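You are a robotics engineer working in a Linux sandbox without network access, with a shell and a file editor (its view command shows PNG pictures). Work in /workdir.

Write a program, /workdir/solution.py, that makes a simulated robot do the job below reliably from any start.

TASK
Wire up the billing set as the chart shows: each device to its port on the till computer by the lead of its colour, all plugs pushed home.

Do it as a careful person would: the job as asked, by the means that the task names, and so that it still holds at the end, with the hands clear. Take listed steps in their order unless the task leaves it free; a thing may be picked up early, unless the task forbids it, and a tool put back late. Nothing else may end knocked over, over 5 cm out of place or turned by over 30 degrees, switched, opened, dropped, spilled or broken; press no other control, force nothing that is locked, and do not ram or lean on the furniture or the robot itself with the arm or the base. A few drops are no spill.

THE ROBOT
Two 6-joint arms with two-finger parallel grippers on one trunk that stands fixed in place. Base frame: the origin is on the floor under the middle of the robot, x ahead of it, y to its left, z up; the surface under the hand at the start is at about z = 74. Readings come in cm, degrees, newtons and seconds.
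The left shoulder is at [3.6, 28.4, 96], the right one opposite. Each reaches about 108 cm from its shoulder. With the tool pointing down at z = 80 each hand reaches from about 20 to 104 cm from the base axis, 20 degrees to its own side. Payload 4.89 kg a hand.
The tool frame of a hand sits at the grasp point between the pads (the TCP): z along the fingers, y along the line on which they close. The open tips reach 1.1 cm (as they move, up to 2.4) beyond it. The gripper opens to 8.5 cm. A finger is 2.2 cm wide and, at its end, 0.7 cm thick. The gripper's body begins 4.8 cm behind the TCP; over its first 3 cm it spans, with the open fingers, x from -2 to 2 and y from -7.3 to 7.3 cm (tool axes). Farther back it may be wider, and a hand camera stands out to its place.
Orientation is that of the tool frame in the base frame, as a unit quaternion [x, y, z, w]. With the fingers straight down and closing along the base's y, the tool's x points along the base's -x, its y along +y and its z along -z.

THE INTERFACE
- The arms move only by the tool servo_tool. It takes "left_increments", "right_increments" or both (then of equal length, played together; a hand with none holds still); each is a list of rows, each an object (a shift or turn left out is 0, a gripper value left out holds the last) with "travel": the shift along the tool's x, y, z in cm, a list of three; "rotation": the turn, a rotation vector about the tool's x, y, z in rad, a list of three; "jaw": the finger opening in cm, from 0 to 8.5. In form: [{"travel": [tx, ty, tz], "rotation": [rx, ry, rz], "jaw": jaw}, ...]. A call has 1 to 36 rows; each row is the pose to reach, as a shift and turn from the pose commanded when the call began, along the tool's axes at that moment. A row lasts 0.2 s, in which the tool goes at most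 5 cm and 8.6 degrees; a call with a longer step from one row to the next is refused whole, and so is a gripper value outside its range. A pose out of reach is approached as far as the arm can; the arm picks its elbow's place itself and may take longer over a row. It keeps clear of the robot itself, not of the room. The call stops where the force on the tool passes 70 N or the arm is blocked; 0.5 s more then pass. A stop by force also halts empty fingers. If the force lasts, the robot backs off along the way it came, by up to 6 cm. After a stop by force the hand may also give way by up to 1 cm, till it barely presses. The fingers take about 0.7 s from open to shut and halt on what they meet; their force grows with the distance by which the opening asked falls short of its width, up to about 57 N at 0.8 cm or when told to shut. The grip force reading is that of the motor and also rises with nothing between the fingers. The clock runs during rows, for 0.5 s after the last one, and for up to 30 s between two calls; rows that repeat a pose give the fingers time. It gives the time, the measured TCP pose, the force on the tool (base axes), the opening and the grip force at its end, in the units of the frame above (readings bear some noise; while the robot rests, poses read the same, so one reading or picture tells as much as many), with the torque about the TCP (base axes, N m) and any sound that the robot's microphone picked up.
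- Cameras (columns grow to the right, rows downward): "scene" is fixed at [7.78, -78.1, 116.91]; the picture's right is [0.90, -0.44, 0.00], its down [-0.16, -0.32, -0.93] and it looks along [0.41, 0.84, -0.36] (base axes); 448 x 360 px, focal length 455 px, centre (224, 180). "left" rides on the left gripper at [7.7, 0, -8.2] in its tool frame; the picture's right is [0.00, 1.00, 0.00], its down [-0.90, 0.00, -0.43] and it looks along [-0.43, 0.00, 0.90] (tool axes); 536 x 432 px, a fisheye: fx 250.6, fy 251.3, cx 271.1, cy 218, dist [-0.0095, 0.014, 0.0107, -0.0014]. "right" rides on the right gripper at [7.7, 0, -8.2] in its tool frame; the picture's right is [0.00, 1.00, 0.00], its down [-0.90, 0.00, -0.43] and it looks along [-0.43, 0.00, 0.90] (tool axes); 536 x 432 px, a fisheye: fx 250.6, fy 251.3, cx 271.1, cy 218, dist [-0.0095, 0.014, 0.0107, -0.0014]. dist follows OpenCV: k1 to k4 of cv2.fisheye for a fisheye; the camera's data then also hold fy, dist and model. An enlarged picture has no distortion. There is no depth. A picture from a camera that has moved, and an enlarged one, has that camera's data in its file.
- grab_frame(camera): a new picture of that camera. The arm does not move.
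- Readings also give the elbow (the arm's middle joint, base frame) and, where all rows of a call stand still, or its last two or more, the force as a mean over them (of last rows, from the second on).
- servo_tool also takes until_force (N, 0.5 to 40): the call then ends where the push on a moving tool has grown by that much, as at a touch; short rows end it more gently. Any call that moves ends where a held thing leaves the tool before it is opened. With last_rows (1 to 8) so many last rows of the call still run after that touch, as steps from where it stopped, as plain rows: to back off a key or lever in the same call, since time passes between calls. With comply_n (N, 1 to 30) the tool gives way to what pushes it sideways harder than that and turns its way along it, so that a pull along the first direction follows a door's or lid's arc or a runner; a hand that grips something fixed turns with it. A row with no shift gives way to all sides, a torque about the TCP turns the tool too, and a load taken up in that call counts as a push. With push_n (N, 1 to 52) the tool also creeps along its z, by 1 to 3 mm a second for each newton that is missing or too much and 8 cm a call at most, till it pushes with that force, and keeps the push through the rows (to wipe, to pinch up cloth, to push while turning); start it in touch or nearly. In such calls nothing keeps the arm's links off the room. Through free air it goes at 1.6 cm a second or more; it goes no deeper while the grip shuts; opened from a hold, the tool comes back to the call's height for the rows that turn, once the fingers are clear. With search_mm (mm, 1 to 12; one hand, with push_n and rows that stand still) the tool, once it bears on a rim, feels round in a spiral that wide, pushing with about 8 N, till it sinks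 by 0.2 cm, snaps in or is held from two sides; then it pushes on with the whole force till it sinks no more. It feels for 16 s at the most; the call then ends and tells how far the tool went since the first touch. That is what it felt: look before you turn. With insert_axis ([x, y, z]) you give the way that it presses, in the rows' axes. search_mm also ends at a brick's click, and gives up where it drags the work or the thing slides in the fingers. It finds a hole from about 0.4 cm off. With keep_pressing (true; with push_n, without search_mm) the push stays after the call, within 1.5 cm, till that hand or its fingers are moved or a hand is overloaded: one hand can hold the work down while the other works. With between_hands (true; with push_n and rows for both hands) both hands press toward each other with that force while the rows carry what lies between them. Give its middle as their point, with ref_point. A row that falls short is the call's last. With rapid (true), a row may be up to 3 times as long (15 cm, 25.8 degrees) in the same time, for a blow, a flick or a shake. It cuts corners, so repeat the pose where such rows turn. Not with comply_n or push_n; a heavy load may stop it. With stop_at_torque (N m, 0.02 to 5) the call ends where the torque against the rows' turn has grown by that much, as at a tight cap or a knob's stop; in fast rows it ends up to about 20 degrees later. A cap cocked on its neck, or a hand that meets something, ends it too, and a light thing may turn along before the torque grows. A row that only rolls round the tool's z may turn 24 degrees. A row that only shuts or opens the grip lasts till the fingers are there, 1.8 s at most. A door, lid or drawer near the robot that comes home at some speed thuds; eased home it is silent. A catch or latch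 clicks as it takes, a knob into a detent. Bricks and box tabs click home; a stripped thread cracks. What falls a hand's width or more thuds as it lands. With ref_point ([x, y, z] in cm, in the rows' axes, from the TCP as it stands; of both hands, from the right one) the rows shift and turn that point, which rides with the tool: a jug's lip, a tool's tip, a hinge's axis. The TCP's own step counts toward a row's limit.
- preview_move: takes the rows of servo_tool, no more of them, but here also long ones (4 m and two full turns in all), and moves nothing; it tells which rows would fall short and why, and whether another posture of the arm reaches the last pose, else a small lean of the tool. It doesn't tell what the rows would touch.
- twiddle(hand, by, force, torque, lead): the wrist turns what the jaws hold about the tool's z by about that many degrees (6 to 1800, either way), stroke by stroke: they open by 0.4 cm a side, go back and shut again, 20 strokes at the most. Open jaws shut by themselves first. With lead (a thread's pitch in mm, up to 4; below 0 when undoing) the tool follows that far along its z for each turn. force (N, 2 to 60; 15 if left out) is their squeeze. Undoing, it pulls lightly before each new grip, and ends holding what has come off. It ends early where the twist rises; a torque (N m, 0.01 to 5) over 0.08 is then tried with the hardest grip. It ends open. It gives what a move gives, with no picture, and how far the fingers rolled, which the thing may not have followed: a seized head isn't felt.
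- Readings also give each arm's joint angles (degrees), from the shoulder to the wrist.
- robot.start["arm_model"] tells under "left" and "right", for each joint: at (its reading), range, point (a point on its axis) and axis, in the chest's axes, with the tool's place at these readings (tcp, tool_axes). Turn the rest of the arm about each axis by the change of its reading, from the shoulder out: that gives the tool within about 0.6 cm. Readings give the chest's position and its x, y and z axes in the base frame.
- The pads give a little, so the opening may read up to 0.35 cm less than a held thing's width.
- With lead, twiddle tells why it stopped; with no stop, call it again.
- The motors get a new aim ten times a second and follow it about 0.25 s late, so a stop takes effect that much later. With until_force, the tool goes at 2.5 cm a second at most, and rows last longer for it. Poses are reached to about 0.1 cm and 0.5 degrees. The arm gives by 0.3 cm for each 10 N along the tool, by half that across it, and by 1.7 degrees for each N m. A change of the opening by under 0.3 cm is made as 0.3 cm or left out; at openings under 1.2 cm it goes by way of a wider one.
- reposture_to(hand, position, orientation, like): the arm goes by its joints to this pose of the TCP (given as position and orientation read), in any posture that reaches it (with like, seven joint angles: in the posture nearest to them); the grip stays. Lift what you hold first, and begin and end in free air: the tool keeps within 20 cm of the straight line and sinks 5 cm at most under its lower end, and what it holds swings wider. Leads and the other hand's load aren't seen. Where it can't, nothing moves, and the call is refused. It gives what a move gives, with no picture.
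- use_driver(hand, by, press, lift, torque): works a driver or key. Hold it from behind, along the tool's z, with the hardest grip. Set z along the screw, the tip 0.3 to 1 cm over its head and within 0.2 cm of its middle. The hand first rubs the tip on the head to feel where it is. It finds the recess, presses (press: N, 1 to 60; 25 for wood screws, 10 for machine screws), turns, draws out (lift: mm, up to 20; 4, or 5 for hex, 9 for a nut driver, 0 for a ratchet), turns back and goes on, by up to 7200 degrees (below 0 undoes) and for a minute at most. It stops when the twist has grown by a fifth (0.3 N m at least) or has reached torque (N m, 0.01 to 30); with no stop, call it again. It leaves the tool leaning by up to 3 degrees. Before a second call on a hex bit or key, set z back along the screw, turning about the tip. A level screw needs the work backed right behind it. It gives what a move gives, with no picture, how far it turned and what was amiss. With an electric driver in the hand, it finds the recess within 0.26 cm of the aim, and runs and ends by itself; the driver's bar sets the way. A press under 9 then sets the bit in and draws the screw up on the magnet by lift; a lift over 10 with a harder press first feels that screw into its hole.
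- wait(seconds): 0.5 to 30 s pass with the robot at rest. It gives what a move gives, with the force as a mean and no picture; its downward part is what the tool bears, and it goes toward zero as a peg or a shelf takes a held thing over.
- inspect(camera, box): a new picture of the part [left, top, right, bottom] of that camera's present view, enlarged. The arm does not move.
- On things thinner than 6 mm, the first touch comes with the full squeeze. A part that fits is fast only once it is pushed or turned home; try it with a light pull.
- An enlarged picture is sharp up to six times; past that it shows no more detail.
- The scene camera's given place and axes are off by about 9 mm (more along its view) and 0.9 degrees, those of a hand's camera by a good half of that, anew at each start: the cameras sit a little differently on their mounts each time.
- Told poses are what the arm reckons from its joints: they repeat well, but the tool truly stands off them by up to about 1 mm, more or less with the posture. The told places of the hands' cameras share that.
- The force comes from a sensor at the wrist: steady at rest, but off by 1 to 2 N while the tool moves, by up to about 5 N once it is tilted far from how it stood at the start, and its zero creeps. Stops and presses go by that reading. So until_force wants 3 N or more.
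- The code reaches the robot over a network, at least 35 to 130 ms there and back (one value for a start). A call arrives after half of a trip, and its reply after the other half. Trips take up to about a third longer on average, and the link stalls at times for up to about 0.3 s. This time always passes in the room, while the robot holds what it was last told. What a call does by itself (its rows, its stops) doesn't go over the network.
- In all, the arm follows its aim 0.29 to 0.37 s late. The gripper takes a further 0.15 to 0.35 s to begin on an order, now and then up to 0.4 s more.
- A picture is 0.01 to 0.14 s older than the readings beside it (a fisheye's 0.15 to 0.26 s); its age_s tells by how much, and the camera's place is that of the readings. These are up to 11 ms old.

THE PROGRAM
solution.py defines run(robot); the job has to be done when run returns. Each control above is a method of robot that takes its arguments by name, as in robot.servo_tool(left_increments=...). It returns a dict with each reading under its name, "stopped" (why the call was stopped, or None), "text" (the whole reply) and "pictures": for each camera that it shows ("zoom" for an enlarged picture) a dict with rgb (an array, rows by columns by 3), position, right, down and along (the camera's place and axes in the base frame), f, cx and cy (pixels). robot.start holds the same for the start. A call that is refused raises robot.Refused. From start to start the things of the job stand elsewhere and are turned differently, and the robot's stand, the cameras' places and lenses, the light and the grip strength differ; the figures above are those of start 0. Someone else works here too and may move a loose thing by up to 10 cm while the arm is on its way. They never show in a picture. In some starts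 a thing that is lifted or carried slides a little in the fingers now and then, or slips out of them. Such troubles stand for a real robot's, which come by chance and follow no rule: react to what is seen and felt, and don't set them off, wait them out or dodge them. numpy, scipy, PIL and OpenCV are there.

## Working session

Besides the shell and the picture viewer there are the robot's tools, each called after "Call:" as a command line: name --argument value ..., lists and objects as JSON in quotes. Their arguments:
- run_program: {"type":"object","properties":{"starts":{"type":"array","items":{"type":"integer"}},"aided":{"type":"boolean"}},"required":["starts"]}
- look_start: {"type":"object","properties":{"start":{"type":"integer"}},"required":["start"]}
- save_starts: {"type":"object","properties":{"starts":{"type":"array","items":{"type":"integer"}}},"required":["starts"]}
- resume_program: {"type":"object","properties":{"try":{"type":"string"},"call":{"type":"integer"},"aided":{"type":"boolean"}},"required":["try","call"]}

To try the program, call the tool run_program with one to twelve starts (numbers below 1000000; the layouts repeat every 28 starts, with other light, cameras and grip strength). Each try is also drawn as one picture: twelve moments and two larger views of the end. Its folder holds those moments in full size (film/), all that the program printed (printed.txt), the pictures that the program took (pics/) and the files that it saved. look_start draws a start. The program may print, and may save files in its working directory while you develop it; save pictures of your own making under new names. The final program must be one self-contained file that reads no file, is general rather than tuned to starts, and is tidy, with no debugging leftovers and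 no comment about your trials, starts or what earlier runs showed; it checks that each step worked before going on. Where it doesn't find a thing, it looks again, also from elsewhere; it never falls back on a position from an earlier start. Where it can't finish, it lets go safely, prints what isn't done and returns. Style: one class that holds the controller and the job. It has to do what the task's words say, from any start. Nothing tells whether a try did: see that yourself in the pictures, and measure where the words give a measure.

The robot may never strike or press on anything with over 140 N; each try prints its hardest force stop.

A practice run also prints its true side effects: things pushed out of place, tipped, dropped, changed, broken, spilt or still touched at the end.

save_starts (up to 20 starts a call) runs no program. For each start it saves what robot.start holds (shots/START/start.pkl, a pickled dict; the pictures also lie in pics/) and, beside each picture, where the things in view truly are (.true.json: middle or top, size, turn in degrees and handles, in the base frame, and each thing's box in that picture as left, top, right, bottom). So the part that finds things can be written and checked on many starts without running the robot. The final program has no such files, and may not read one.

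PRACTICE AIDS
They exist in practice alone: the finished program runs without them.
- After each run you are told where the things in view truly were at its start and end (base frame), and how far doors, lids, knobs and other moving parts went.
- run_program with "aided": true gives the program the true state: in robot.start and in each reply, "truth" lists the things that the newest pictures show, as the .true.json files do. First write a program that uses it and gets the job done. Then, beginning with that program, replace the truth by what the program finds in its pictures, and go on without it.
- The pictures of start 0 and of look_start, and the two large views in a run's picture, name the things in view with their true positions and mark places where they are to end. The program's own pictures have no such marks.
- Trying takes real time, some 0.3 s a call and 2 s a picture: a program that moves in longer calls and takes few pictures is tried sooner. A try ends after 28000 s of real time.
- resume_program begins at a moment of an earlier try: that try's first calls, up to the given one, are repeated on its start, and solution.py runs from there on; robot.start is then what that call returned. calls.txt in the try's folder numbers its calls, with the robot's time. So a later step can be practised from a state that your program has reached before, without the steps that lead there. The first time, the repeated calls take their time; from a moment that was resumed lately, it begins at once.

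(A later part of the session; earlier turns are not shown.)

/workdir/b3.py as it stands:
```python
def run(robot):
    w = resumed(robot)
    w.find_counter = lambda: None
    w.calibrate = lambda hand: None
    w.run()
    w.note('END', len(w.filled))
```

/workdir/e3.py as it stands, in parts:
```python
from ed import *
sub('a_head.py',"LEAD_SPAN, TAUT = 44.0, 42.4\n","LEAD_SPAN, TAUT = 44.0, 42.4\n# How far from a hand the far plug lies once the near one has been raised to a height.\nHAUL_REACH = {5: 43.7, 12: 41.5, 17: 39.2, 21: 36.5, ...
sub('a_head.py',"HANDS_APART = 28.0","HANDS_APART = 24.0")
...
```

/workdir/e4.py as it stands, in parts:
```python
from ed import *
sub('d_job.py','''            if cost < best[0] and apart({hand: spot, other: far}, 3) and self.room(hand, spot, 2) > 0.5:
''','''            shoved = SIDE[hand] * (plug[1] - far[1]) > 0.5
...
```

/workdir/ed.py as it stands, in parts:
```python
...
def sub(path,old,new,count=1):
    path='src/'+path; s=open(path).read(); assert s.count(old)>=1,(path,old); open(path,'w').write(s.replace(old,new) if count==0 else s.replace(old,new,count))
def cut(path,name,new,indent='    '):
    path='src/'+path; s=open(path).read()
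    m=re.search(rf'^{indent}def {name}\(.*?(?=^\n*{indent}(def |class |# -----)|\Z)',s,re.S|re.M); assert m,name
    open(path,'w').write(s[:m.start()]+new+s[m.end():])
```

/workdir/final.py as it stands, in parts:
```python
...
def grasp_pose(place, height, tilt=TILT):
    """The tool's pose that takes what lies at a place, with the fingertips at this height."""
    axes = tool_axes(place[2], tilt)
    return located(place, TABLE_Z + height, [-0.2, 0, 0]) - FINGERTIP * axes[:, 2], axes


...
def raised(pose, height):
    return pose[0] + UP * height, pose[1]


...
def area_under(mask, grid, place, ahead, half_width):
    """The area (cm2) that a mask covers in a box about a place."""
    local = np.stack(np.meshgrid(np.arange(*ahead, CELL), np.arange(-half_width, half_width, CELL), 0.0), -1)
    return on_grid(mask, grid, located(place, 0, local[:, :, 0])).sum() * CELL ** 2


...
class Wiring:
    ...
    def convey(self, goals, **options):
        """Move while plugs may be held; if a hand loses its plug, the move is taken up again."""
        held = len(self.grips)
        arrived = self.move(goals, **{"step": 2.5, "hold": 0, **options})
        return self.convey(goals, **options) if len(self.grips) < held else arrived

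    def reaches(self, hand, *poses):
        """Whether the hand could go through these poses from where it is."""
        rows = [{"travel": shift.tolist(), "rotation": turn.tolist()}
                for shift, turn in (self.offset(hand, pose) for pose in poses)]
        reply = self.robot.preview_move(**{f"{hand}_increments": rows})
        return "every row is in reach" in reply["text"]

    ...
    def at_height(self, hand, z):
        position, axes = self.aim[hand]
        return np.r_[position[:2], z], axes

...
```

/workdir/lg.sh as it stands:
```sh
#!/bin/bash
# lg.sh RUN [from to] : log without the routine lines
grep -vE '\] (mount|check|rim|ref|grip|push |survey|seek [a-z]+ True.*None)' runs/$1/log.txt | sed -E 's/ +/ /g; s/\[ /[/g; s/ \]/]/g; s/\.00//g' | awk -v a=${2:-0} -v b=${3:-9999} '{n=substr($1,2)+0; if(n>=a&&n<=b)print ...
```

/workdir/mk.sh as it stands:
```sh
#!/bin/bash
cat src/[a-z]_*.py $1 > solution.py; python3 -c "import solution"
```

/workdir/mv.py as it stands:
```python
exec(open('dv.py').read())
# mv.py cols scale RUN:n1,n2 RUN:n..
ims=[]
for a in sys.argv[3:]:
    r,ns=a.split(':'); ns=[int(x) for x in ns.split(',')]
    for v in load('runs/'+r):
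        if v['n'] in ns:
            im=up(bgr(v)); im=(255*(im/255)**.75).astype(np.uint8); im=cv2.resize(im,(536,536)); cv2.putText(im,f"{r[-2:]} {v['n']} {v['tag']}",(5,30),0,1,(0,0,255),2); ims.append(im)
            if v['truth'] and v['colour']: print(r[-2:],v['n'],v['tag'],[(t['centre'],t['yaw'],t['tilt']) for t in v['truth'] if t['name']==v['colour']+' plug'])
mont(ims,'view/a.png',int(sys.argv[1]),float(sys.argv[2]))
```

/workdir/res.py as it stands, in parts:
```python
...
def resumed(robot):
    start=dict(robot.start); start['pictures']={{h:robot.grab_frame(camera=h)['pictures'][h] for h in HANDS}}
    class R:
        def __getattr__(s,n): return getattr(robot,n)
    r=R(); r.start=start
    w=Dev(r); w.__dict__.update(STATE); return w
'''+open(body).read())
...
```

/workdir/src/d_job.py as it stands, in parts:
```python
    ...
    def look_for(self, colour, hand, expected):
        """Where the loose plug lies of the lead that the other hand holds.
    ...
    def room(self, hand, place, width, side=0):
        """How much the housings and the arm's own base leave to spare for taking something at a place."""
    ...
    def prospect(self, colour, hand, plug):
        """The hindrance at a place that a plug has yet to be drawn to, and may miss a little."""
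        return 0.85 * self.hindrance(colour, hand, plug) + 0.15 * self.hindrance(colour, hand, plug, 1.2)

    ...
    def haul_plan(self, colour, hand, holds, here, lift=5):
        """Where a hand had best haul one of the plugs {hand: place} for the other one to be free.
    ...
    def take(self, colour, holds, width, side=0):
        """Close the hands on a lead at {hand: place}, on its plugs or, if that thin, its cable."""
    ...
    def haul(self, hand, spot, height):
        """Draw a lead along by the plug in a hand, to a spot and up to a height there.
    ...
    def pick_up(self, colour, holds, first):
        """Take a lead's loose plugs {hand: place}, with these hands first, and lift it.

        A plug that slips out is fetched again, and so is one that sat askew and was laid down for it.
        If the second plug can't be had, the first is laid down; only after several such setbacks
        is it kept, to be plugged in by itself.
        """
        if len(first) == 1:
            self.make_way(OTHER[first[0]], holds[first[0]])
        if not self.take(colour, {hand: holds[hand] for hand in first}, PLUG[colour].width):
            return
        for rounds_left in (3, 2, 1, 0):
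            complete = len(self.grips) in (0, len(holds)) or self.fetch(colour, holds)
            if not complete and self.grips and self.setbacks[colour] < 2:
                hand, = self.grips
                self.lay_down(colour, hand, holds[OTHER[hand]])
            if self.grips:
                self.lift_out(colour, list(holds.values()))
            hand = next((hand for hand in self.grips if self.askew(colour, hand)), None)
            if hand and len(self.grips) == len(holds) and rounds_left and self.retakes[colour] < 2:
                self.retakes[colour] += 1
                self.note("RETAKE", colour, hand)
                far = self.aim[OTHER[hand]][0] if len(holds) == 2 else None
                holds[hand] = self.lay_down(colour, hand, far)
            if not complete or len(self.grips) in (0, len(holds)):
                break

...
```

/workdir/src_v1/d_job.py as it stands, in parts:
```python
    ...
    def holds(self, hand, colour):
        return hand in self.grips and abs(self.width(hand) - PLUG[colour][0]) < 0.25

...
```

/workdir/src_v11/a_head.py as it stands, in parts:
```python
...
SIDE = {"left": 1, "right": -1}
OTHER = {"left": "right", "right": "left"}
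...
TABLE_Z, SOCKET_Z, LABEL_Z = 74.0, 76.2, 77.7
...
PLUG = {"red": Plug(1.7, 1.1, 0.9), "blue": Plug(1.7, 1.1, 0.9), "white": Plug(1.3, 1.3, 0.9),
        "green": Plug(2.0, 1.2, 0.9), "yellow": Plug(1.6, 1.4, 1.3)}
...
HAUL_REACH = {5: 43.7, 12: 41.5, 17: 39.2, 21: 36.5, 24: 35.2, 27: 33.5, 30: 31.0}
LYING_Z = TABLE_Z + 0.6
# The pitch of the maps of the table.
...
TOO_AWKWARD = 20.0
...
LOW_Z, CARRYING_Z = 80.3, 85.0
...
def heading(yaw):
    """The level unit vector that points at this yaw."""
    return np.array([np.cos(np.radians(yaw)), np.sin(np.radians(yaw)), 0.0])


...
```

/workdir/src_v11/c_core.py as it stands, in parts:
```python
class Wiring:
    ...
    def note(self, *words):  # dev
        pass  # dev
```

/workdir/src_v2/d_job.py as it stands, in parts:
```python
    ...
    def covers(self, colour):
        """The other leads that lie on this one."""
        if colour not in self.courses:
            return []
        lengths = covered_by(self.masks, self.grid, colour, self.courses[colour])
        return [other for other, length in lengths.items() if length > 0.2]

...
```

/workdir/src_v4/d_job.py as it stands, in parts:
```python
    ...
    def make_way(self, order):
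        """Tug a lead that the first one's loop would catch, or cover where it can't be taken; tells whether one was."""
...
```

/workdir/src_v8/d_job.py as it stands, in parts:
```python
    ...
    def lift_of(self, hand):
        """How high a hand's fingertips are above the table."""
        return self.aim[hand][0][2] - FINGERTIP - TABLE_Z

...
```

```bash
cd /workdir && cat > /tmp/e.py <<'E'
exec(open('ed.py').read())
cut('d_job.py','fetch','''    def lay_anew(self, colour, hand):
        """Lift a lead right off the table by the plug in a hand, and pay it out where its far plug is free.

        Gives the place at which that plug is then expected, or None if this couldn't be done.
        """
        other, yaw = OTHER[hand], SIDE[hand] * 90

        def paid_out(far, height, reach):
            return raised(grasp_pose(far + reach * heading(yaw) + (0, 0, 2 * yaw), 0), height)

        def cost(far):
            cramped = self.room(hand, far + HAUL_REACH[17] * heading(yaw) + (0, 0, 2 * yaw), 2) < 0.5
            return (self.prospect(colour, other, far) + TOO_AWKWARD * cramped
                    + area_under(self.others[colour], self.grid, far, (-8, 4), 2.5))

        far = min((np.array([self.counter[0] - depth, self.counter[1] - SIDE[hand] * out, -yaw])
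                   for depth in range(12, 25) for out in range(2, 16, 2)), key=cost)
        path = [raised(self.aim[hand], DANGLING - self.lift_of(hand)), paid_out(far, DANGLING, 8),
                paid_out(far, 40, 15), *(paid_out(far, height, HAUL_REACH[height]) for height in (30, 17))]
        self.make_way(other, far)
        self.note("LAY ANEW", colour, hand, far, cost(far), self.reaches(hand, *path))
        if cost(far) >= TOO_AWKWARD or not self.reaches(hand, *path):
            return None
        start = self.aim[hand]
        if not all(hand in self.grips and self.convey({hand: pose}, until_force=5) for pose in path):
            self.convey({hand: start})
            return None
        self.covers[colour] = ()
        return far

    def fetch(self, colour, holds):
        """With one of the plugs {hand: place} in hand, haul the other free; tells whether that was taken."""
        hand, = self.grips
        other, width, hauls = OTHER[hand], PLUG[colour].width, 0
        self.convey({hand: self.at_height(hand, max(self.aim[hand][0][2], LOW_Z)),
                     other: self.at_height(other, max(self.aim[other][0][2], 95))})
        for _ in range(6):
            plug = holds[other] = self.look_for(colour, other, holds[other])
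            if hand not in self.grips:
                break
            here, lift = self.aim[hand][0], self.lift_of(hand)
            cost, spot, height, far = self.haul_plan(colour, hand, holds, here, lift)
            self.note("haul", colour, hand, cost, spot, height, far)
            if spot is not None and hauls < 4:
                holds[other], hauls = far, hauls + 1
                self.haul(hand, spot, height)
            elif cost >= 2 * TOO_AWKWARD or self.room(other, plug, width) < -0.2:
                break
            elif self.take(colour, {other: plug}, width):
                return True
            elif cost >= TOO_AWKWARD:
                break
        return False

    def fetch_anew(self, colour, holds):
        """Lay out a lead whose far plug couldn't be hauled free, and try for that plug again."""
        hand, = self.grips
        far = self.lay_anew(colour, hand)
        if far is None or hand not in self.grips:
            return False
        holds[OTHER[hand]] = far
        return self.fetch(colour, holds)
''')
sub('d_job.py','''            complete = len(self.grips) in (0, len(holds)) or self.fetch(colour, holds)
''','''            complete = len(self.grips) in (0, len(holds)) or self.fetch(colour, holds)
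            if not complete and self.grips:
                complete = self.fetch_anew(colour, holds)
''')
sub('a_head.py','''LYING_Z = TABLE_Z + 0.6''','''DANGLING = 48.0  # the height of a hand from which the far plug hangs clear of the table
LYING_Z = TABLE_Z + 0.6''')
E
python3 /tmp/e.py; grep -nE '^\s*(15[5-9]|16[0-3]) ' runs/041_start185/calls.txt; python3 res.py 041_start185 160 b3.py
```

```text
155:155 197.4 s servo_tool
156:156 198.5 s servo_tool
157:157 200.1 s servo_tool
158:158 201.1 s servo_tool
159:159 202.6 s servo_tool
160:160 205.0 s servo_tool
161:161 205.0 s inspect
162:162 205.5 s inspect
163:163 206.2 s inspect
```

Call:
resume_program --try "041_start185" --call 160 --aided true

```text
start 185: the program ran to its end; ended at 214 s after 11 calls; force stops 0; side effects: none; picture: runs/042_start185/film.png
truly, at the start (base frame, cm): blue lead middle [52.6, 11.7, 74.3]; blue plug middle [52.5, 33.8, 74.5], turned 0.0 degrees; blue plug middle [52.7, -10.4, 74.5], turned -180.0 degrees; red lead middle [32.3, 7.8, 74.3]; red plug middle [34.4, 29.8, 74.6], turned -10.0 degrees; red plug middle [31.6, -14.3, 74.5], turned 177.0 degrees; green lead middle [46.6, 2.7, 74.3]; green plug middle [49.1, 24.6, 74.6], turned -7.0 degrees; green plug middle [44.2, -19.2, 74.6], turned 176.0 degrees; yellow lead middle [33.4, 15.9, 74.3]; yellow plug middle [32.6, 38.2, 74.7], turned 1.0 degrees; yellow plug middle [33.9, -6.4, 74.7], turned -179.0 degrees; white lead middle [43.9, 11.2, 74.4]; white plug middle [41.5, 33.2, 74.6], turned 6.0 degrees; white plug middle [46.3, -10.7, 74.7], turned -175.0 degrees; price display middle [64.2, -4.9, 83.0], turned -90.0 degrees
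truly, at the end (base frame, cm): blue lead middle [49.1, 21.9, 75.5]; blue plug middle [54.8, 38.4, 76.2], turned -89.0 degrees; blue plug middle [55.1, 14.2, 76.2], turned -90.0 degrees; red lead middle [32.3, 7.8, 74.3]; red plug middle [34.4, 29.8, 74.6], turned -10.0 degrees; red plug middle [31.6, -14.3, 74.5], turned 177.0 degrees; green lead middle [46.7, 2.7, 74.3]; green plug middle [49.1, 24.6, 74.6], turned -6.0 degrees; green plug middle [44.2, -19.2, 74.6], turned 176.0 degrees; yellow lead middle [33.4, 15.9, 74.3]; yellow plug middle [32.6, 38.2, 74.7], turned 1.0 degrees; yellow plug middle [33.9, -6.4, 74.7], turned -179.0 degrees; white lead middle [47.3, -4.5, 75.2]; white plug middle [55.1, 10.2, 76.2], turned -90.0 degrees; white plug middle [54.9, -21.3, 76.2], turned -92.0 degrees; back panel middle [46.7, 55.3, 79.4], turned -90.0 degrees
Stopped: 'red'
Not done: the red lead is not home in the reader.
Not done: the red lead is not home in the till.
Not done: the green lead is not home in the display.
Not done: the green lead is not home in the till.
Not done: the yellow lead is not home in the card terminal.
Not done: the yellow lead is not home in the till.
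```

```bash
cd /workdir && cut -c1-140 runs/042_start185/log.txt | tail -22
```

```text
[3 206s] seek blue True 0.95 [56.27 38.46 -3.13] 0.01 [56.54 38.61  0.78]
[7 210s] survey {r:([34 30 80] [ 31 -14 -91]) g:([49 25 84] [ 44 -19 -94]) y:([33 38 96] [ 34  -6 -88])}
[7 210s] CRASH Traceback (most recent call last):
  File "solution.py", line 1814, in run
    checked = self.work()
  File "solution.py", line 1804, in work
    colour = self.next_lead()
  File "solution.py", line 1186, in next_lead
    best = min(orders, key=lambda order: 3 * self.setbacks[order[0]] + self.order_cost(order, cramped),
               default=[None])
  File "solution.py", line 1186, in <lambda>
    best = min(orders, key=lambda order: 3 * self.setbacks[order[0]] + self.order_cost(order, cramped),
                                             ~~~~~~~~~~~~~^^^^^^^^^^
KeyError: 'red'

[9 214s] END 4
```

```bash
cd /workdir && sed -i 's/w.__dict__.update(STATE); return w/w.__dict__.update(STATE); w.setbacks=collections.Counter(w.setbacks); return w/' res.py && python3 res.py 041_start185 160 b3.py
```

```text
(no output)
```

Call:
resume_program --try "041_start185" --call 160 --aided true

```text
start 185: the program ran to its end; ended at 589 s after 247 calls; force stops 0; side effects: none; picture: runs/043_start185/film.png
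truly, at the start (base frame, cm): blue lead middle [52.6, 11.7, 74.3]; blue plug middle [52.5, 33.8, 74.5], turned 0.0 degrees; blue plug middle [52.7, -10.4, 74.5], turned -180.0 degrees; red lead middle [32.3, 7.8, 74.3]; red plug middle [34.4, 29.8, 74.6], turned -10.0 degrees; red plug middle [31.6, -14.3, 74.5], turned 177.0 degrees; green lead middle [46.6, 2.7, 74.3]; green plug middle [49.1, 24.6, 74.6], turned -7.0 degrees; green plug middle [44.2, -19.2, 74.6], turned 176.0 degrees; yellow lead middle [33.4, 15.9, 74.3]; yellow plug middle [32.6, 38.2, 74.7], turned 1.0 degrees; yellow plug middle [33.9, -6.4, 74.7], turned -179.0 degrees; white lead middle [43.9, 11.2, 74.4]; white plug middle [41.5, 33.2, 74.6], turned 6.0 degrees; white plug middle [46.3, -10.7, 74.7], turned -175.0 degrees; price display middle [64.2, -4.9, 83.0], turned -90.0 degrees
truly, at the end (base frame, cm): blue lead middle [49.2, 22.0, 75.1]; blue plug middle [54.8, 38.4, 76.2], turned -89.0 degrees; blue plug middle [55.1, 14.2, 76.3], turned -90.0 degrees; red lead middle [45.4, 23.9, 75.0]; red plug middle [58.1, 25.8, 76.2], turned -91.0 degrees; red plug middle [55.1, 18.2, 76.2], turned -90.0 degrees; green lead middle [45.3, -0.4, 74.9]; green plug middle [55.1, 6.2, 76.2], turned -91.0 degrees; green plug middle [58.1, -4.9, 76.2], turned -90.0 degrees; yellow lead middle [44.3, -6.4, 75.1]; yellow plug middle [55.3, 2.2, 76.2], turned -90.0 degrees; yellow plug middle [56.3, -13.4, 76.2], turned -90.0 degrees; white lead middle [47.3, -4.7, 74.9]; white plug middle [55.1, 10.2, 76.2], turned -91.0 degrees; white plug middle [54.9, -21.3, 76.2], turned -92.0 degrees; back panel middle [46.7, 55.3, 79.4], turned -90.0 degrees
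```

```bash
cd /workdir && W=160 ./lg.sh 043_start185 | head -30
```

```text
[3 206s] seek blue True 0.95 [56.27 38.46 -3.64] 0.01 [56.54 38.61 0.78]
[7 210s] order gry {b:w w:b g:bw y:r}
[7 210s] plan green 8.02 (right)
[18 225s] look for green left ([49.19 24.43 88.]) [49.12 24.67 84.]
[18 225s] haul green right 7.01 [30.39 -20.73 -113.14] 21 [44.73 12.83 66.86]
[23 244s] look for green left ([49.49 11.43 58.]) [44.73 12.83 66.86]
[23 244s] haul green right 11.50 [48.39 -26.73 -91.55] 30 [49.23 4.25 88.45]
[29 264s] look for green left ([45.12 3.97 85.]) [49.23 4.25 88.45]
[29 264s] haul green right 20.91 None None [45.12 3.97 85.]
[32 268s] NOT SEEN CLOSE left green [45.12 3.97 85.]
[35 272s] LAY ANEW green right [44.39 18.27 90.] 0 True
[44 323s] look for green left ([44.69 12.1 100.] [46.52 1.87 -82.]) [44.39 18.27 90.]
[44 323s] haul green right 0 None None [44.69 12.1 100.]
[47 327s] NOT SEEN CLOSE left green [44.69 12.1 100.]
[49 331s] look for green left ([44.45 13.33 105.] [47.79 -3.83 -81.]) [44.69 12.1 100.]
[49 331s] haul green right 2.44 [36.39 -26.73 -101.39] 21 [43.6 9.05 78.61]
[54 344s] look for green left ([43.99 8.97 78.]) [43.6 9.05 78.61]
[54 344s] haul green right 0 None None [43.99 8.97 78.]
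[61 353s] lift green () 0
[105 412s] order ry {w:bg y:r}
[105 412s] plan red 1.31 (left right)
[113 422s] grasp red () {left:(1.68 77.03) right:(1.68 76.78)}
[115 422s] lift red () 0
[158 479s] order y {b:r w:g}
[158 479s] plan yellow 3.09 (right)
[169 493s] look for yellow left ([32.62 37.67 94.]) [32.62 38.07 96.]
[169 493s] haul yellow right 2.05 [36.39 -11.73 -85.52] 5 [32.98 31.83 94.48]
[174 500s] look for yellow left ([32.92 31.6 96.]) [32.98 31.83 94.48]
[174 500s] haul yellow right 0 None None [32.92 31.6 96.]
[181 509s] lift yellow () 0
```

```bash
cd /workdir && python3 mv.py 4 0.55 043_start185:44,47,49,54,57,61 | cut -c1-150; grep -E 'ref|NOSE' runs/043_start185/log.txt | head -3
```

```text
85 47 look_closely [([44.2, 12.9, 76.1], 3.0, 25), ([44.3, -20.9, 91.3], -180.0, 90)]
85 57 look_closely [([43.9, 9.0, 74.6], -13.0, 90), ([36.3, -26.7, 95.3], 169.0, 90)]
85 61 note_grip [([43.9, 9.0, 74.6], -11.0, 90), ([36.3, -26.7, 95.3], 169.0, 90)]
[15 222s] ref right green [ 0.23 -4.  ]
[61 353s] ref left green [ 0.14 -2.  ]
[114 422s] ref left red [ 0.17 -4.  ]
```

View /workdir/view/a.png

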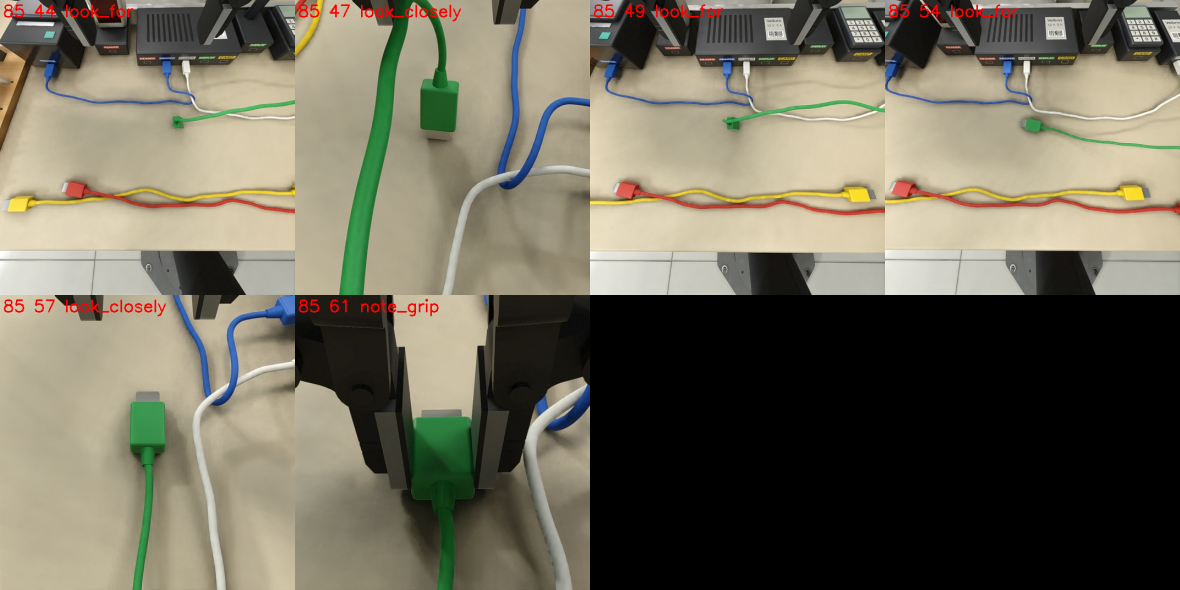

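```bash
cd /workdir && cat > /tmp/e.py <<'E'
exec(open('ed.py').read())
cut('d_job.py','lay_anew','''    def lay_anew(self, colour, hand):
        """Lift a lead right off the table by the plug in a hand, and pay it out where its far plug is free.

        That plug touches down a little beyond its place, so that it is drawn flat. Gives the place,
        or None if this couldn't be done.
        """
        other, yaw, start = OTHER[hand], SIDE[hand] * 90, self.aim[hand]

        def spot(far, reach):
            return np.r_[(far + reach * heading(yaw))[:2], yaw]

        def cost(far):
            cramped = self.room(hand, spot(far, HAUL_REACH[17]), 2) < 0.5
            return (self.prospect(colour, other, far) + TOO_AWKWARD * cramped
                    + area_under(self.others[colour], self.grid, far, (-8, 8), 2.5))

        far = min((np.array([self.counter[0] - depth, self.counter[1] - SIDE[hand] * out, -yaw])
                   for depth in range(12, 25) for out in range(2, 16, 2)), key=cost)
        path = [raised(start, DANGLING - self.lift_of(hand))] + [
            raised(grasp_pose(spot(far, reach), 0), height)
            for height, reach in ((DANGLING, -5), (40, 5), (30, 24), (17, HAUL_REACH[17]))]
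        self.make_way(other, path[1][0])
        self.note("LAY ANEW", colour, hand, far, cost(far), self.reaches(hand, *path))
        if cost(far) >= TOO_AWKWARD or not self.reaches(hand, *path):
            return None
        if not all(hand in self.grips and self.convey({hand: pose}, until_force=5) for pose in path):
            self.convey({hand: start})
            return None
        self.covers[colour] = ()
        return far
''')
E
python3 /tmp/e.py; ./mk.sh
```

```text
(no output)
```

Call:
run_program --starts '[17,45,73,101,129,157,185]' --aided true

```text
start 17: the program ran to its end; ended at 1323 s after 913 calls; force stops 1, the hardest at 70 N; side effects: bw till tipped; bw display tipped; bw supply tipped; bw supply on the floor; bw till was pushed out of place; bw green lead is still touched; picture: runs/044_start17/film.png
truly, at the start (base frame, cm): blue lead middle [52.6, 11.7, 74.3]; blue plug middle [52.5, 33.8, 74.5], turned 0.0 degrees; blue plug middle [52.7, -10.4, 74.5], turned -180.0 degrees; red lead middle [32.3, 7.8, 74.3]; red plug middle [34.4, 29.8, 74.6], turned -10.0 degrees; red plug middle [31.6, -14.3, 74.5], turned 177.0 degrees; green lead middle [46.6, 2.7, 74.3]; green plug middle [49.1, 24.6, 74.6], turned -7.0 degrees; green plug middle [44.2, -19.2, 74.6], turned 176.0 degrees; yellow lead middle [33.4, 15.9, 74.3]; yellow plug middle [32.6, 38.2, 74.7], turned 1.0 degrees; yellow plug middle [33.9, -6.4, 74.7], turned -179.0 degrees; white lead middle [43.9, 11.2, 74.4]; white plug middle [41.5, 33.2, 74.6], turned 6.0 degrees; white plug middle [46.3, -10.7, 74.7], turned -175.0 degrees; slotted upright middle [58.5, 50.8, 86.2], turned -90.0 degrees
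truly, at the end (base frame, cm): blue lead middle [43.3, 14.4, 80.4]; blue plug middle [54.1, 32.6, 76.2], turned -63.0 degrees; blue plug middle [40.5, -0.8, 85.0], turned -69.0 degrees; red lead middle [41.7, 15.5, 82.2]; red plug middle [58.0, 25.8, 76.2], turned -92.0 degrees; red plug middle [39.1, 3.0, 85.1], turned -69.0 degrees; green lead middle [42.4, -17.6, 95.2]; green plug middle [43.5, -8.4, 85.3], turned -65.0 degrees; green plug middle [49.7, -17.0, 85.4], turned 134.0 degrees; yellow lead middle [42.1, -23.1, 81.1]; yellow plug middle [45.1, -11.9, 84.9], turned -68.0 degrees; yellow plug middle [55.5, -22.3, 76.2], turned -43.0 degrees; white lead middle [36.2, -11.7, 79.1]; white plug middle [42.0, -4.4, 85.1], turned -71.0 degrees; white plug middle [37.2, -29.5, 70.1], turned 162.0 degrees; back panel middle [46.7, 55.3, 79.4], turned -90.0 degrees
Not done: some plugs could not be seen to be home.

start 45: the program ran to its end; ended at 478 s after 365 calls; force stops 0; side effects: none; picture: runs/044_start45/film.png
truly, at the start (base frame, cm): blue lead middle [52.6, 11.7, 74.3]; blue plug middle [52.5, 33.8, 74.5], turned 0.0 degrees; blue plug middle [52.7, -10.4, 74.5], turned -180.0 degrees; red lead middle [32.3, 7.8, 74.3]; red plug middle [34.4, 29.8, 74.6], turned -10.0 degrees; red plug middle [31.6, -14.3, 74.5], turned 177.0 degrees; green lead middle [46.6, 2.7, 74.3]; green plug middle [49.1, 24.6, 74.6], turned -7.0 degrees; green plug middle [44.2, -19.2, 74.6], turned 176.0 degrees; yellow lead middle [33.4, 15.9, 74.3]; yellow plug middle [32.6, 38.2, 74.7], turned 1.0 degrees; yellow plug middle [33.9, -6.4, 74.7], turned -179.0 degrees; white lead middle [43.9, 11.2, 74.4]; white plug middle [41.5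, 33.2, 74.6], turned 6.0 degrees; white plug middle [46.3, -10.7, 74.7], turned -175.0 degrees; slotted upright middle [58.5, 50.8, 86.2], turned -90.0 degrees
truly, at the end (base frame, cm): blue lead middle [49.4, 21.9, 75.1]; blue plug middle [54.7, 38.3, 76.2], turned -90.0 degrees; blue plug middle [55.1, 14.2, 76.3], turned -90.0 degrees; red lead middle [45.4, 23.9, 75.0]; red plug middle [58.1, 25.8, 76.2], turned -91.0 degrees; red plug middle [55.1, 18.2, 76.2], turned -89.0 degrees; green lead middle [45.4, -0.9, 75.0]; green plug middle [55.1, 6.2, 76.2], turned -90.0 degrees; green plug middle [58.1, -4.9, 76.2], turned -89.0 degrees; yellow lead middle [44.3, -6.4, 75.1]; yellow plug middle [55.3, 2.2, 76.2], turned -90.0 degrees; yellow plug middle [56.3, -13.4, 76.2], turned -90.0 degrees; white lead middle [47.5, -4.8, 75.0]; white plug middle [55.1, 10.2, 76.2], turned -90.0 degrees; white plug middle [55.6, -21.2, 76.2], turned -92.0 degrees; back panel middle [46.7, 55.3, 79.4], turned -90.0 degrees

start 73: the program ran to its end; ended at 870 s after 650 calls; force stops 0; side effects: bw green lead b on the floor; picture: runs/044_start73/film.png
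truly, at the start (base frame, cm): blue lead middle [52.6, 11.7, 74.3]; blue plug middle [52.5, 33.8, 74.5], turned 0.0 degrees; blue plug middle [52.7, -10.4, 74.5], turned -180.0 degrees; red lead middle [32.3, 7.8, 74.3]; red plug middle [34.4, 29.8, 74.6], turned -10.0 degrees; red plug middle [31.6, -14.3, 74.5], turned 177.0 degrees; green lead middle [46.6, 2.7, 74.3]; green plug middle [49.1, 24.6, 74.6], turned -7.0 degrees; green plug middle [44.2, -19.2, 74.6], turned 176.0 degrees; yellow lead middle [33.4, 15.9, 74.3]; yellow plug middle [32.6, 38.2, 74.7], turned 1.0 degrees; yellow plug middle [33.9, -6.4, 74.7], turned -179.0 degrees; white lead middle [43.9, 11.2, 74.4]; white plug middle [41.5, 33.2, 74.6], turned 6.0 degrees; white plug middle [46.3, -10.7, 74.7], turned -175.0 degrees; slotted upright middle [58.5, 50.8, 86.2], turned -90.0 degrees
truly, at the end (base frame, cm): blue lead middle [48.6, 22.1, 75.0]; blue plug middle [54.7, 38.3, 76.2], turned -90.0 degrees; blue plug middle [55.1, 14.2, 76.2], turned -90.0 degrees; red lead middle [45.4, 23.9, 75.0]; red plug middle [58.1, 25.8, 76.2], turned -91.0 degrees; red plug middle [55.1, 18.2, 76.2], turned -89.0 degrees; green lead middle [25.3, 5.9, 3.3]; green plug middle [12.4, 13.4, 5.2], turned 10.0 degrees; green plug middle [34.5, 17.2, 1.2], turned -148.0 degrees; yellow lead middle [44.4, -6.3, 74.9]; yellow plug middle [55.3, 2.2, 76.2], turned -90.0 degrees; yellow plug middle [56.3, -13.4, 76.2], turned -90.0 degrees; white lead middle [47.9, -4.2, 75.0]; white plug middle [55.1, 10.2, 76.2], turned -91.0 degrees; white plug middle [55.6, -21.2, 76.2], turned -92.0 degrees; back panel middle [46.7, 55.3, 79.4], turned -90.0 degrees
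Not done: the green lead is not home in the display.
Not done: the green lead is not home in the till.

start 101: the program ran to its end; ended at 770 s after 528 calls; force stops 0; side effects: none; picture: runs/044_start101/film.png
truly, at the start (base frame, cm): blue lead middle [52.6, 11.7, 74.3]; blue plug middle [52.5, 33.8, 74.5], turned 0.0 degrees; blue plug middle [52.7, -10.4, 74.5], turned -180.0 degrees; red lead middle [32.3, 7.8, 74.3]; red plug middle [34.4, 29.8, 74.6], turned -10.0 degrees; red plug middle [31.6, -14.3, 74.5], turned 177.0 degrees; green lead middle [46.6, 2.7, 74.3]; green plug middle [49.1, 24.6, 74.6], turned -7.0 degrees; green plug middle [44.2, -19.2, 74.6], turned 176.0 degrees; yellow lead middle [33.4, 15.9, 74.3]; yellow plug middle [32.6, 38.2, 74.7], turned 1.0 degrees; yellow plug middle [33.9, -6.4, 74.7], turned -179.0 degrees; white lead middle [43.9, 11.2, 74.4]; white plug middle [41.5, 33.2, 74.6], turned 6.0 degrees; white plug middle [46.3, -10.7, 74.7], turned -175.0 degrees; slotted upright middle [58.5, 50.8, 86.2], turned -90.0 degrees
truly, at the end (base frame, cm): blue lead middle [48.7, 22.1, 75.0]; blue plug middle [54.7, 38.3, 76.2], turned -90.0 degrees; blue plug middle [55.1, 14.2, 76.2], turned -90.0 degrees; red lead middle [45.4, 23.8, 75.0]; red plug middle [58.1, 25.8, 76.2], turned -91.0 degrees; red plug middle [55.1, 18.2, 76.2], turned -89.0 degrees; green lead middle [45.2, 0.7, 75.2]; green plug middle [55.1, 6.2, 76.2], turned -90.0 degrees; green plug middle [58.1, -4.9, 76.2], turned -90.0 degrees; yellow lead middle [44.3, -6.0, 74.9]; yellow plug middle [55.3, 2.2, 76.2], turned -91.0 degrees; yellow plug middle [56.3, -13.4, 76.2], turned -90.0 degrees; white lead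 middle [47.3, -4.4, 75.0]; white plug middle [55.1, 10.3, 76.2], turned -91.0 degrees; white plug middle [54.6, -21.3, 76.2], turned -91.0 degrees; back panel middle [46.7, 55.3, 79.4], turned -90.0 degrees

start 129: the program ran to its end; ended at 748 s after 529 calls; force stops 0; side effects: none; picture: runs/044_start129/film.png
truly, at the start (base frame, cm): blue lead middle [52.6, 11.7, 74.3]; blue plug middle [52.5, 33.8, 74.5], turned 0.0 degrees; blue plug middle [52.7, -10.4, 74.5], turned -180.0 degrees; red lead middle [32.3, 7.8, 74.3]; red plug middle [34.4, 29.8, 74.6], turned -10.0 degrees; red plug middle [31.6, -14.3, 74.5], turned 177.0 degrees; green lead middle [46.6, 2.7, 74.3]; green plug middle [49.1, 24.6, 74.6], turned -7.0 degrees; green plug middle [44.2, -19.2, 74.6], turned 176.0 degrees; yellow lead middle [33.4, 15.9, 74.3]; yellow plug middle [32.6, 38.2, 74.7], turned 1.0 degrees; yellow plug middle [33.9, -6.4, 74.7], turned -179.0 degrees; white lead middle [43.9, 11.2, 74.4]; white plug middle [41.5, 33.2, 74.6], turned 6.0 degrees; white plug middle [46.3, -10.7, 74.7], turned -175.0 degrees; slotted upright middle [58.5, 50.8, 86.2], turned -90.0 degrees
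truly, at the end (base frame, cm): blue lead middle [48.9, 22.0, 75.0]; blue plug middle [54.7, 38.2, 76.2], turned -90.0 degrees; blue plug middle [55.1, 14.2, 76.3], turned -90.0 degrees; red lead middle [45.4, 24.0, 75.0]; red plug middle [58.1, 25.8, 76.2], turned -92.0 degrees; red plug middle [55.1, 18.2, 76.2], turned -90.0 degrees; green lead middle [45.1, 1.5, 75.2]; green plug middle [55.1, 6.2, 76.2], turned -90.0 degrees; green plug middle [58.1, -4.9, 76.2], turned -89.0 degrees; yellow lead middle [44.4, -6.1, 74.9]; yellow plug middle [55.3, 2.2, 76.2], turned -91.0 degrees; yellow plug middle [56.3, -13.4, 76.2], turned -90.0 degrees; white lead middle [47.7, -4.4, 75.0]; white plug middle [55.1, 10.2, 76.2], turned -91.0 degrees; white plug middle [55.6, -21.1, 76.2], turned -92.0 degrees; back panel middle [46.7, 55.3, 79.4], turned -90.0 degrees

start 157: the program ran to its end; ended at 745 s after 491 calls; force stops 0; side effects: none; picture: runs/044_start157/film.png
truly, at the start (base frame, cm): blue lead middle [52.6, 11.7, 74.3]; blue plug middle [52.5, 33.8, 74.5], turned 0.0 degrees; blue plug middle [52.7, -10.4, 74.5], turned -180.0 degrees; red lead middle [32.3, 7.8, 74.3]; red plug middle [34.4, 29.8, 74.6], turned -10.0 degrees; red plug middle [31.6, -14.3, 74.5], turned 177.0 degrees; green lead middle [46.6, 2.7, 74.3]; green plug middle [49.1, 24.6, 74.6], turned -7.0 degrees; green plug middle [44.2, -19.2, 74.6], turned 176.0 degrees; yellow lead middle [33.4, 15.9, 74.3]; yellow plug middle [32.6, 38.2, 74.7], turned 1.0 degrees; yellow plug middle [33.9, -6.4, 74.7], turned -179.0 degrees; white lead middle [43.9, 11.2, 74.4]; white plug middle [41.5, 33.2, 74.6], turned 6.0 degrees; white plug middle [46.3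, -10.7, 74.7], turned -175.0 degrees; slotted upright middle [58.5, 50.8, 86.2], turned -90.0 degrees
truly, at the end (base frame, cm): blue lead middle [48.8, 22.0, 75.1]; blue plug middle [54.8, 38.3, 76.2], turned -89.0 degrees; blue plug middle [55.1, 14.1, 76.2], turned -90.0 degrees; red lead middle [45.4, 23.8, 75.0]; red plug middle [58.1, 25.8, 76.2], turned -91.0 degrees; red plug middle [55.1, 18.1, 76.2], turned -89.0 degrees; green lead middle [45.1, -1.0, 75.1]; green plug middle [58.1, -4.9, 76.2], turned -90.0 degrees; green plug middle [55.1, 6.1, 76.2], turned -90.0 degrees; yellow lead middle [44.3, -6.0, 74.9]; yellow plug middle [55.3, 2.1, 76.2], turned -90.0 degrees; yellow plug middle [56.3, -13.4, 76.2], turned -90.0 degrees; white lead middle [47.7, -4.4, 75.0]; white plug middle [55.1, 10.1, 76.2], turned -91.0 degrees; white plug middle [55.6, -21.2, 76.2], turned -92.0 degrees; back panel middle [46.7, 55.3, 79.4], turned -90.0 degrees

start 185: the program ran to its end; ended at 586 s after 488 calls; force stops 0; side effects: bw green lead a on the floor; bw green lead b on the floor; picture: runs/044_start185/film.png
truly, at the start (base frame, cm): blue lead middle [52.6, 11.7, 74.3]; blue plug middle [52.5, 33.8, 74.5], turned 0.0 degrees; blue plug middle [52.7, -10.4, 74.5], turned -180.0 degrees; red lead middle [32.3, 7.8, 74.3]; red plug middle [34.4, 29.8, 74.6], turned -10.0 degrees; red plug middle [31.6, -14.3, 74.5], turned 177.0 degrees; green lead middle [46.6, 2.7, 74.3]; green plug middle [49.1, 24.6, 74.6], turned -7.0 degrees; green plug middle [44.2, -19.2, 74.6], turned 176.0 degrees; yellow lead middle [33.4, 15.9, 74.3]; yellow plug middle [32.6, 38.2, 74.7], turned 1.0 degrees; yellow plug middle [33.9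, -6.4, 74.7], turned -179.0 degrees; white lead middle [43.9, 11.2, 74.4]; white plug middle [41.5, 33.2, 74.6], turned 6.0 degrees; white plug middle [46.3, -10.7, 74.7], turned -175.0 degrees; price display middle [64.2, -4.9, 83.0], turned -90.0 degrees
truly, at the end (base frame, cm): blue lead middle [48.8, 22.1, 75.0]; blue plug middle [54.8, 38.4, 76.2], turned -89.0 degrees; blue plug middle [55.1, 14.2, 76.3], turned -90.0 degrees; red lead middle [45.4, 23.9, 75.0]; red plug middle [58.1, 25.8, 76.2], turned -91.0 degrees; red plug middle [55.1, 18.2, 76.2], turned -89.0 degrees; green lead middle [44.2, -38.8, 0.7]; green plug middle [43.2, -59.7, 0.6], turned -169.0 degrees; green plug middle [43.5, -25.5, 1.2], turned -73.0 degrees; yellow lead middle [44.4, -6.5, 74.9]; yellow plug middle [55.3, 2.2, 76.2], turned -90.0 degrees; yellow plug middle [56.3, -13.4, 76.2], turned -90.0 degrees; white lead middle [47.3, -4.3, 75.0]; white plug middle [55.1, 10.2, 76.2], turned -91.0 degrees; white plug middle [54.9, -21.1, 76.2], turned -92.0 degrees; back panel middle [46.7, 55.3, 79.4], turned -90.0 degrees
Not done: the green lead is not home in the display.
Not done: the green lead is not home in the till.
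```

```bash
cd /workdir && md5sum final.py && cp final.py final_v11.py && cp final.py solution.py; for s in 185 73; do echo == $s; W=175 ./lg.sh 044_start$s 150 330 | grep -vE 'seek' | head -24; done
```

```text
2a4cbea1445933a760a4fca401c4d779  final.py
== 185
[164 203s] order gry {b:w w:b g:bw y:r}
[164 203s] plan green 10.58 (right)
[175 218s] look for green left ([49.25 24.33 87.]) [49.28 24.6 79.]
[175 218s] haul green right 9.50 [30.38 -20.77 -113.22] 27 [43.59 10.02 66.78]
[181 240s] look for green left ([49.38 9.73 45.]) [43.59 10.02 66.78]
[181 240s] haul green right 29.95 [30.38 -26.77 -117.35] 30 [44.62 0.77 62.65]
[187 256s] look for green left ([45.18 0.93 64.]) [44.62 0.77 62.65]
[187 256s] haul green right 21.02 None None [45.18 0.93 64.]
[190 259s] NOT SEEN CLOSE left green [45.18 0.93 64.]
[193 264s] LAY ANEW green right [44.38 18.23 90.] 0 False
[194 264s] LAY DOWN green right [0.56 -0. -2.17 0.] [35.65 -19.25 -115.27] 46.78
[200 283s] HEARD find_set thud, thud
[206 287s] guess green None
[206 287s] order ry {w:b y:r}
[206 287s] plan red 1.34 (left right)
[214 297s] grasp red () {left:(1.73 76.97) right:(1.73 76.78)}
[216 297s] lift red () 0
[259 355s] guess green None
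[259 355s] order y {b:rw w:b}
[259 355s] plan yellow 3.12 (right)
[270 369s] look for yellow left ([32.65 37.73 94.]) [32.58 38.16 94.]
[270 369s] haul yellow right 2.07 [36.38 -11.77 -85.56] 5 [33. 31.8 94.44]
[275 377s] look for yellow left ([32.91 31.66 96.]) [33. 31.8 94.44]
[275 377s] haul yellow right 0 None None [32.91 31.66 96.]
== 73
[163 206s] order gry {b:w w:b g:bw y:r}
[163 206s] plan green 10.56 (right)
[174 222s] look for green left ([49.43 24.31 87.]) [49.4 24.61 86.]
[174 222s] haul green right 9.50 [30.5 -20.79 -113.3] 27 [43.75 9.98 66.7]
[180 244s] look for green left ([49.4 9.61 45.]) [43.75 9.98 66.7]
[180 244s] haul green right 28.61 [30.5 -26.79 -117.3] 27 [45.86 2.98 62.7]
[186 259s] look for green left ([46.53 2.94 54.]) [45.86 2.98 62.7]
[186 259s] haul green right 28.58 [30.5 -26.79 -118.34] 30 [45.21 0.49 61.66]
[192 272s] look for green left ([45.43 0.84 69.]) [45.21 0.49 61.66]
[192 272s] haul green right 21.05 None None [45.43 0.84 69.]
[195 276s] NOT SEEN CLOSE left green [45.43 0.84 69.]
[198 281s] LAY ANEW green right [44.5 18.21 90.] 0 False
[199 281s] LAY DOWN green right [0.57 -0. -2.12 0.] [35.77 -19.3 -115.63] 46.71
[201 292s] SHORT set_down row 9 (right hand): the force on the tool changed by as much as {right:([0.03 -0.07 -0.22] [-0.6 0.6 2.9])}
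[211 304s] order rgy {b:w w:b y:r}
[211 304s] plan red 1.43 (left right)
[219 314s] grasp red () {left:(1.68 76.99) right:(1.68 76.75)}
[221 314s] lift red () 0
[263 372s] order gy {b:rw w:b}
[263 372s] plan green 20.89 (left right)
[265 380s] tug green right [37.3 -8.99 56.31] 0.40 0 [42.3 -0.33 56.31]
[284 407s] order yg {b:rw w:b g:w}
[284 407s] plan yellow 2.96 (right)
[295 422s] look for yellow left ([32.8 37.71 94.]) [32.73 37.98 94.]
```

```bash
cd /workdir && W=175 ./lg.sh 044_start17 140 700 | grep -vE 'look for' | head -75
```

```text
[160 208s] seek blue True 0.95 [56.16 38.46 -2.82] 0.03 [56.63 38.78 1.55]
[164 212s] order gry {w:b g:bw y:r}
[164 212s] plan green 10.58 (right)
[175 227s] haul green right 9.51 [30.54 -20.76 -113.] 27 [43.63 10.07 67.]
[181 250s] haul green right 28.62 [30.54 -26.76 -116.77] 27 [45.63 3.15 63.23]
[187 264s] haul green right 28.70 [30.54 -26.76 -118.12] 30 [45.15 0.58 61.88]
[193 278s] haul green right 21.02 None None [45.31 1.07 70.]
[196 282s] NOT SEEN CLOSE left green [45.31 1.07 70.]
[199 287s] LAY ANEW green right [44.54 22.24 90.] 0 False
[200 287s] LAY DOWN green right [0.6 -0. -2.15 0.] [35.81 -19.25 -115.04] 46.55
[202 298s] SHORT set_down row 9 (right hand): the force on the tool changed by as much as {right:([0.01 -0.03 -0.25] [-0.9 0.4 2.9])}
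[212 311s] order rgy {b:w w:b y:r}
[212 311s] plan red 1.34 (left right)
[220 322s] grasp red () {left:(1.67 77) right:(1.67 76.72)}
[222 322s] lift red () 0
[265 381s] order gy {b:rw w:b}
[265 381s] plan green 20.92 (left right)
[267 389s] tug green right [36.14 -11.76 59.74] 0.40 0 [38.57 2.02 59.74]
[286 417s] order gy {b:rw w:b g:w}
[286 417s] plan green 21 (right)
[289 425s] tug green left [42.74 4.04 42.51] 0.40 0 [33.24 20.49 42.51]
[308 454s] order gy {b:rw w:b y:g}
[308 454s] plan green 41 (right)
[310 462s] tug green left [37.34 20.64 -22.62] 0.40 0 [35.6 10.79 -22.62]
[329 489s] order gy {b:rw w:b y:g}
[329 489s] plan green 2.34 (right)
[336 499s] grasp green (right) {right:(1.19 76.76)}
[337 499s] TURN OVER green right -58
[352 518s] order gy {b:rw w:b y:g}
[352 518s] plan green 2.42 (right)
[360 528s] ON NOSE right green -19
[368 538s] haul green right 1.33 [36.54 -17.76 -99.82] 5 [41.21 9.2 -17.]
[373 549s] haul green right 0 None None [41.27 9.5 -24.]
[380 556s] lift green () 0
[400 602s] PUSH FAILED green device 0.4:-1 0.9:0 1.3:-1 1.5:8 1.5:17 1.5:22 1.5:29 1.5:37 1.5:44 SEARCH [0.58 -0.22 -0.11] None PULL -6.9
[401 604s] SHORT back_off {right:([-0.91 0.07 -0.14] [0.9 -0.1 -0.1])}
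[403 606s] RIM green device 0.47 green [-0.49 -0.35]
[418 641s] PUSH FAILED green device 0.4:0 0.8:1 1.3:1 1.4:10 1.5:16 1.5:24 1.5:29 1.5:39 1.5:45 SEARCH [0.52 0.43 -0.12] None PULL 0.6
[423 646s] RIM green device 0.45 green [0.04 -0.02]
[423 646s] LAY DOWN green right [0.56 0.23 -2.11 0.] [52.84 -5.82 1.53] 1
[425 651s] SHORT set_down row 9 (right hand): the force on the tool changed by as much as {right:([-0.04 0.01 -0.11] [-0.9 0.6 0.2])}
[452 687s] order gy {b:r w:bg}
[452 687s] plan green 20.65 (right)
[454 691s] tug green right [50.14 -9.56 -34.99] 0.40 0 [49.62 -6.61 -34.99]
[473 714s] order gy {b:rw w:g}
[473 714s] plan green 0 (right)
[480 724s] grasp green (right) {right:(1.19 76.78)}
[481 724s] TURN OVER green right -58
[496 744s] order yg {b:rw w:g}
[496 744s] plan yellow 2.94 (right)
[507 758s] haul yellow right 0 None None [32.81 37.8 95.]
[514 768s] lift yellow () 0
[557 827s] order g {b:rw w:bgy g:y}
[557 827s] plan green 22.50 (right)
[559 831s] tug green right [52.84 -11.33 25.] 2 1 [49.01 -8.12 -113.51]
[565 839s] grasp green () {right:(4 77.09)}
[567 843s] SHORT tug {right:([-1.09 0.44 -0.04] [0.4 -0.2 0.5])}
[578 859s] order g {b:rw w:bgy g:y}
[578 859s] plan green 1 (right)
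[585 868s] grasp green (right) {right:(1.19 76.74)}
[586 868s] TURN OVER green right -44
[589 873s] SHORT turn_over row 1 (right hand): the force on the tool passed its limit at 70 {right:([-0.05 -0.1 -0.04] [1.7 -0.1 1.])}
[601 886s] order g {b:rw w:bgy g:y}
[601 886s] plan green 24.09 (right)
[604 892s] tug green left [38.54 3.24 59.74] 0.40 0 [40.97 17.02 59.74]
[612 907s] SHORT tug row 25 (left hand): the force on the tool changed by as much as {left:([0.27 2.44 0.04] [1.6 -1.3 -0.9])}
[618 917s] seek till True 3.33 [54.73 12.78 -11.65] 0.05 [56.83 10.44 0.04]
[619 917s] seek red True 0.95 [56.31 20.65 -13.03] 0.03 [59.54 25.89 -1.37]
[623 921s] order g {b:rw w:bgy g:y}
[623 921s] plan green 21.73 (right)
[625 926s] tug green left [39.34 18.24 16.7] 0.40 0 [42.84 12.17 16.7]
[628 928s] NOT SEEN CLOSE left green [39.34 18.24 16.7]
[635 934s] order g {b:rwg w:gy g:wy}
[635 934s] plan green 42.65 (right)
[637 937s] tug green right [44.34 2.64 149.74] 0.40 0 [42.84 0.04 149.74]
```

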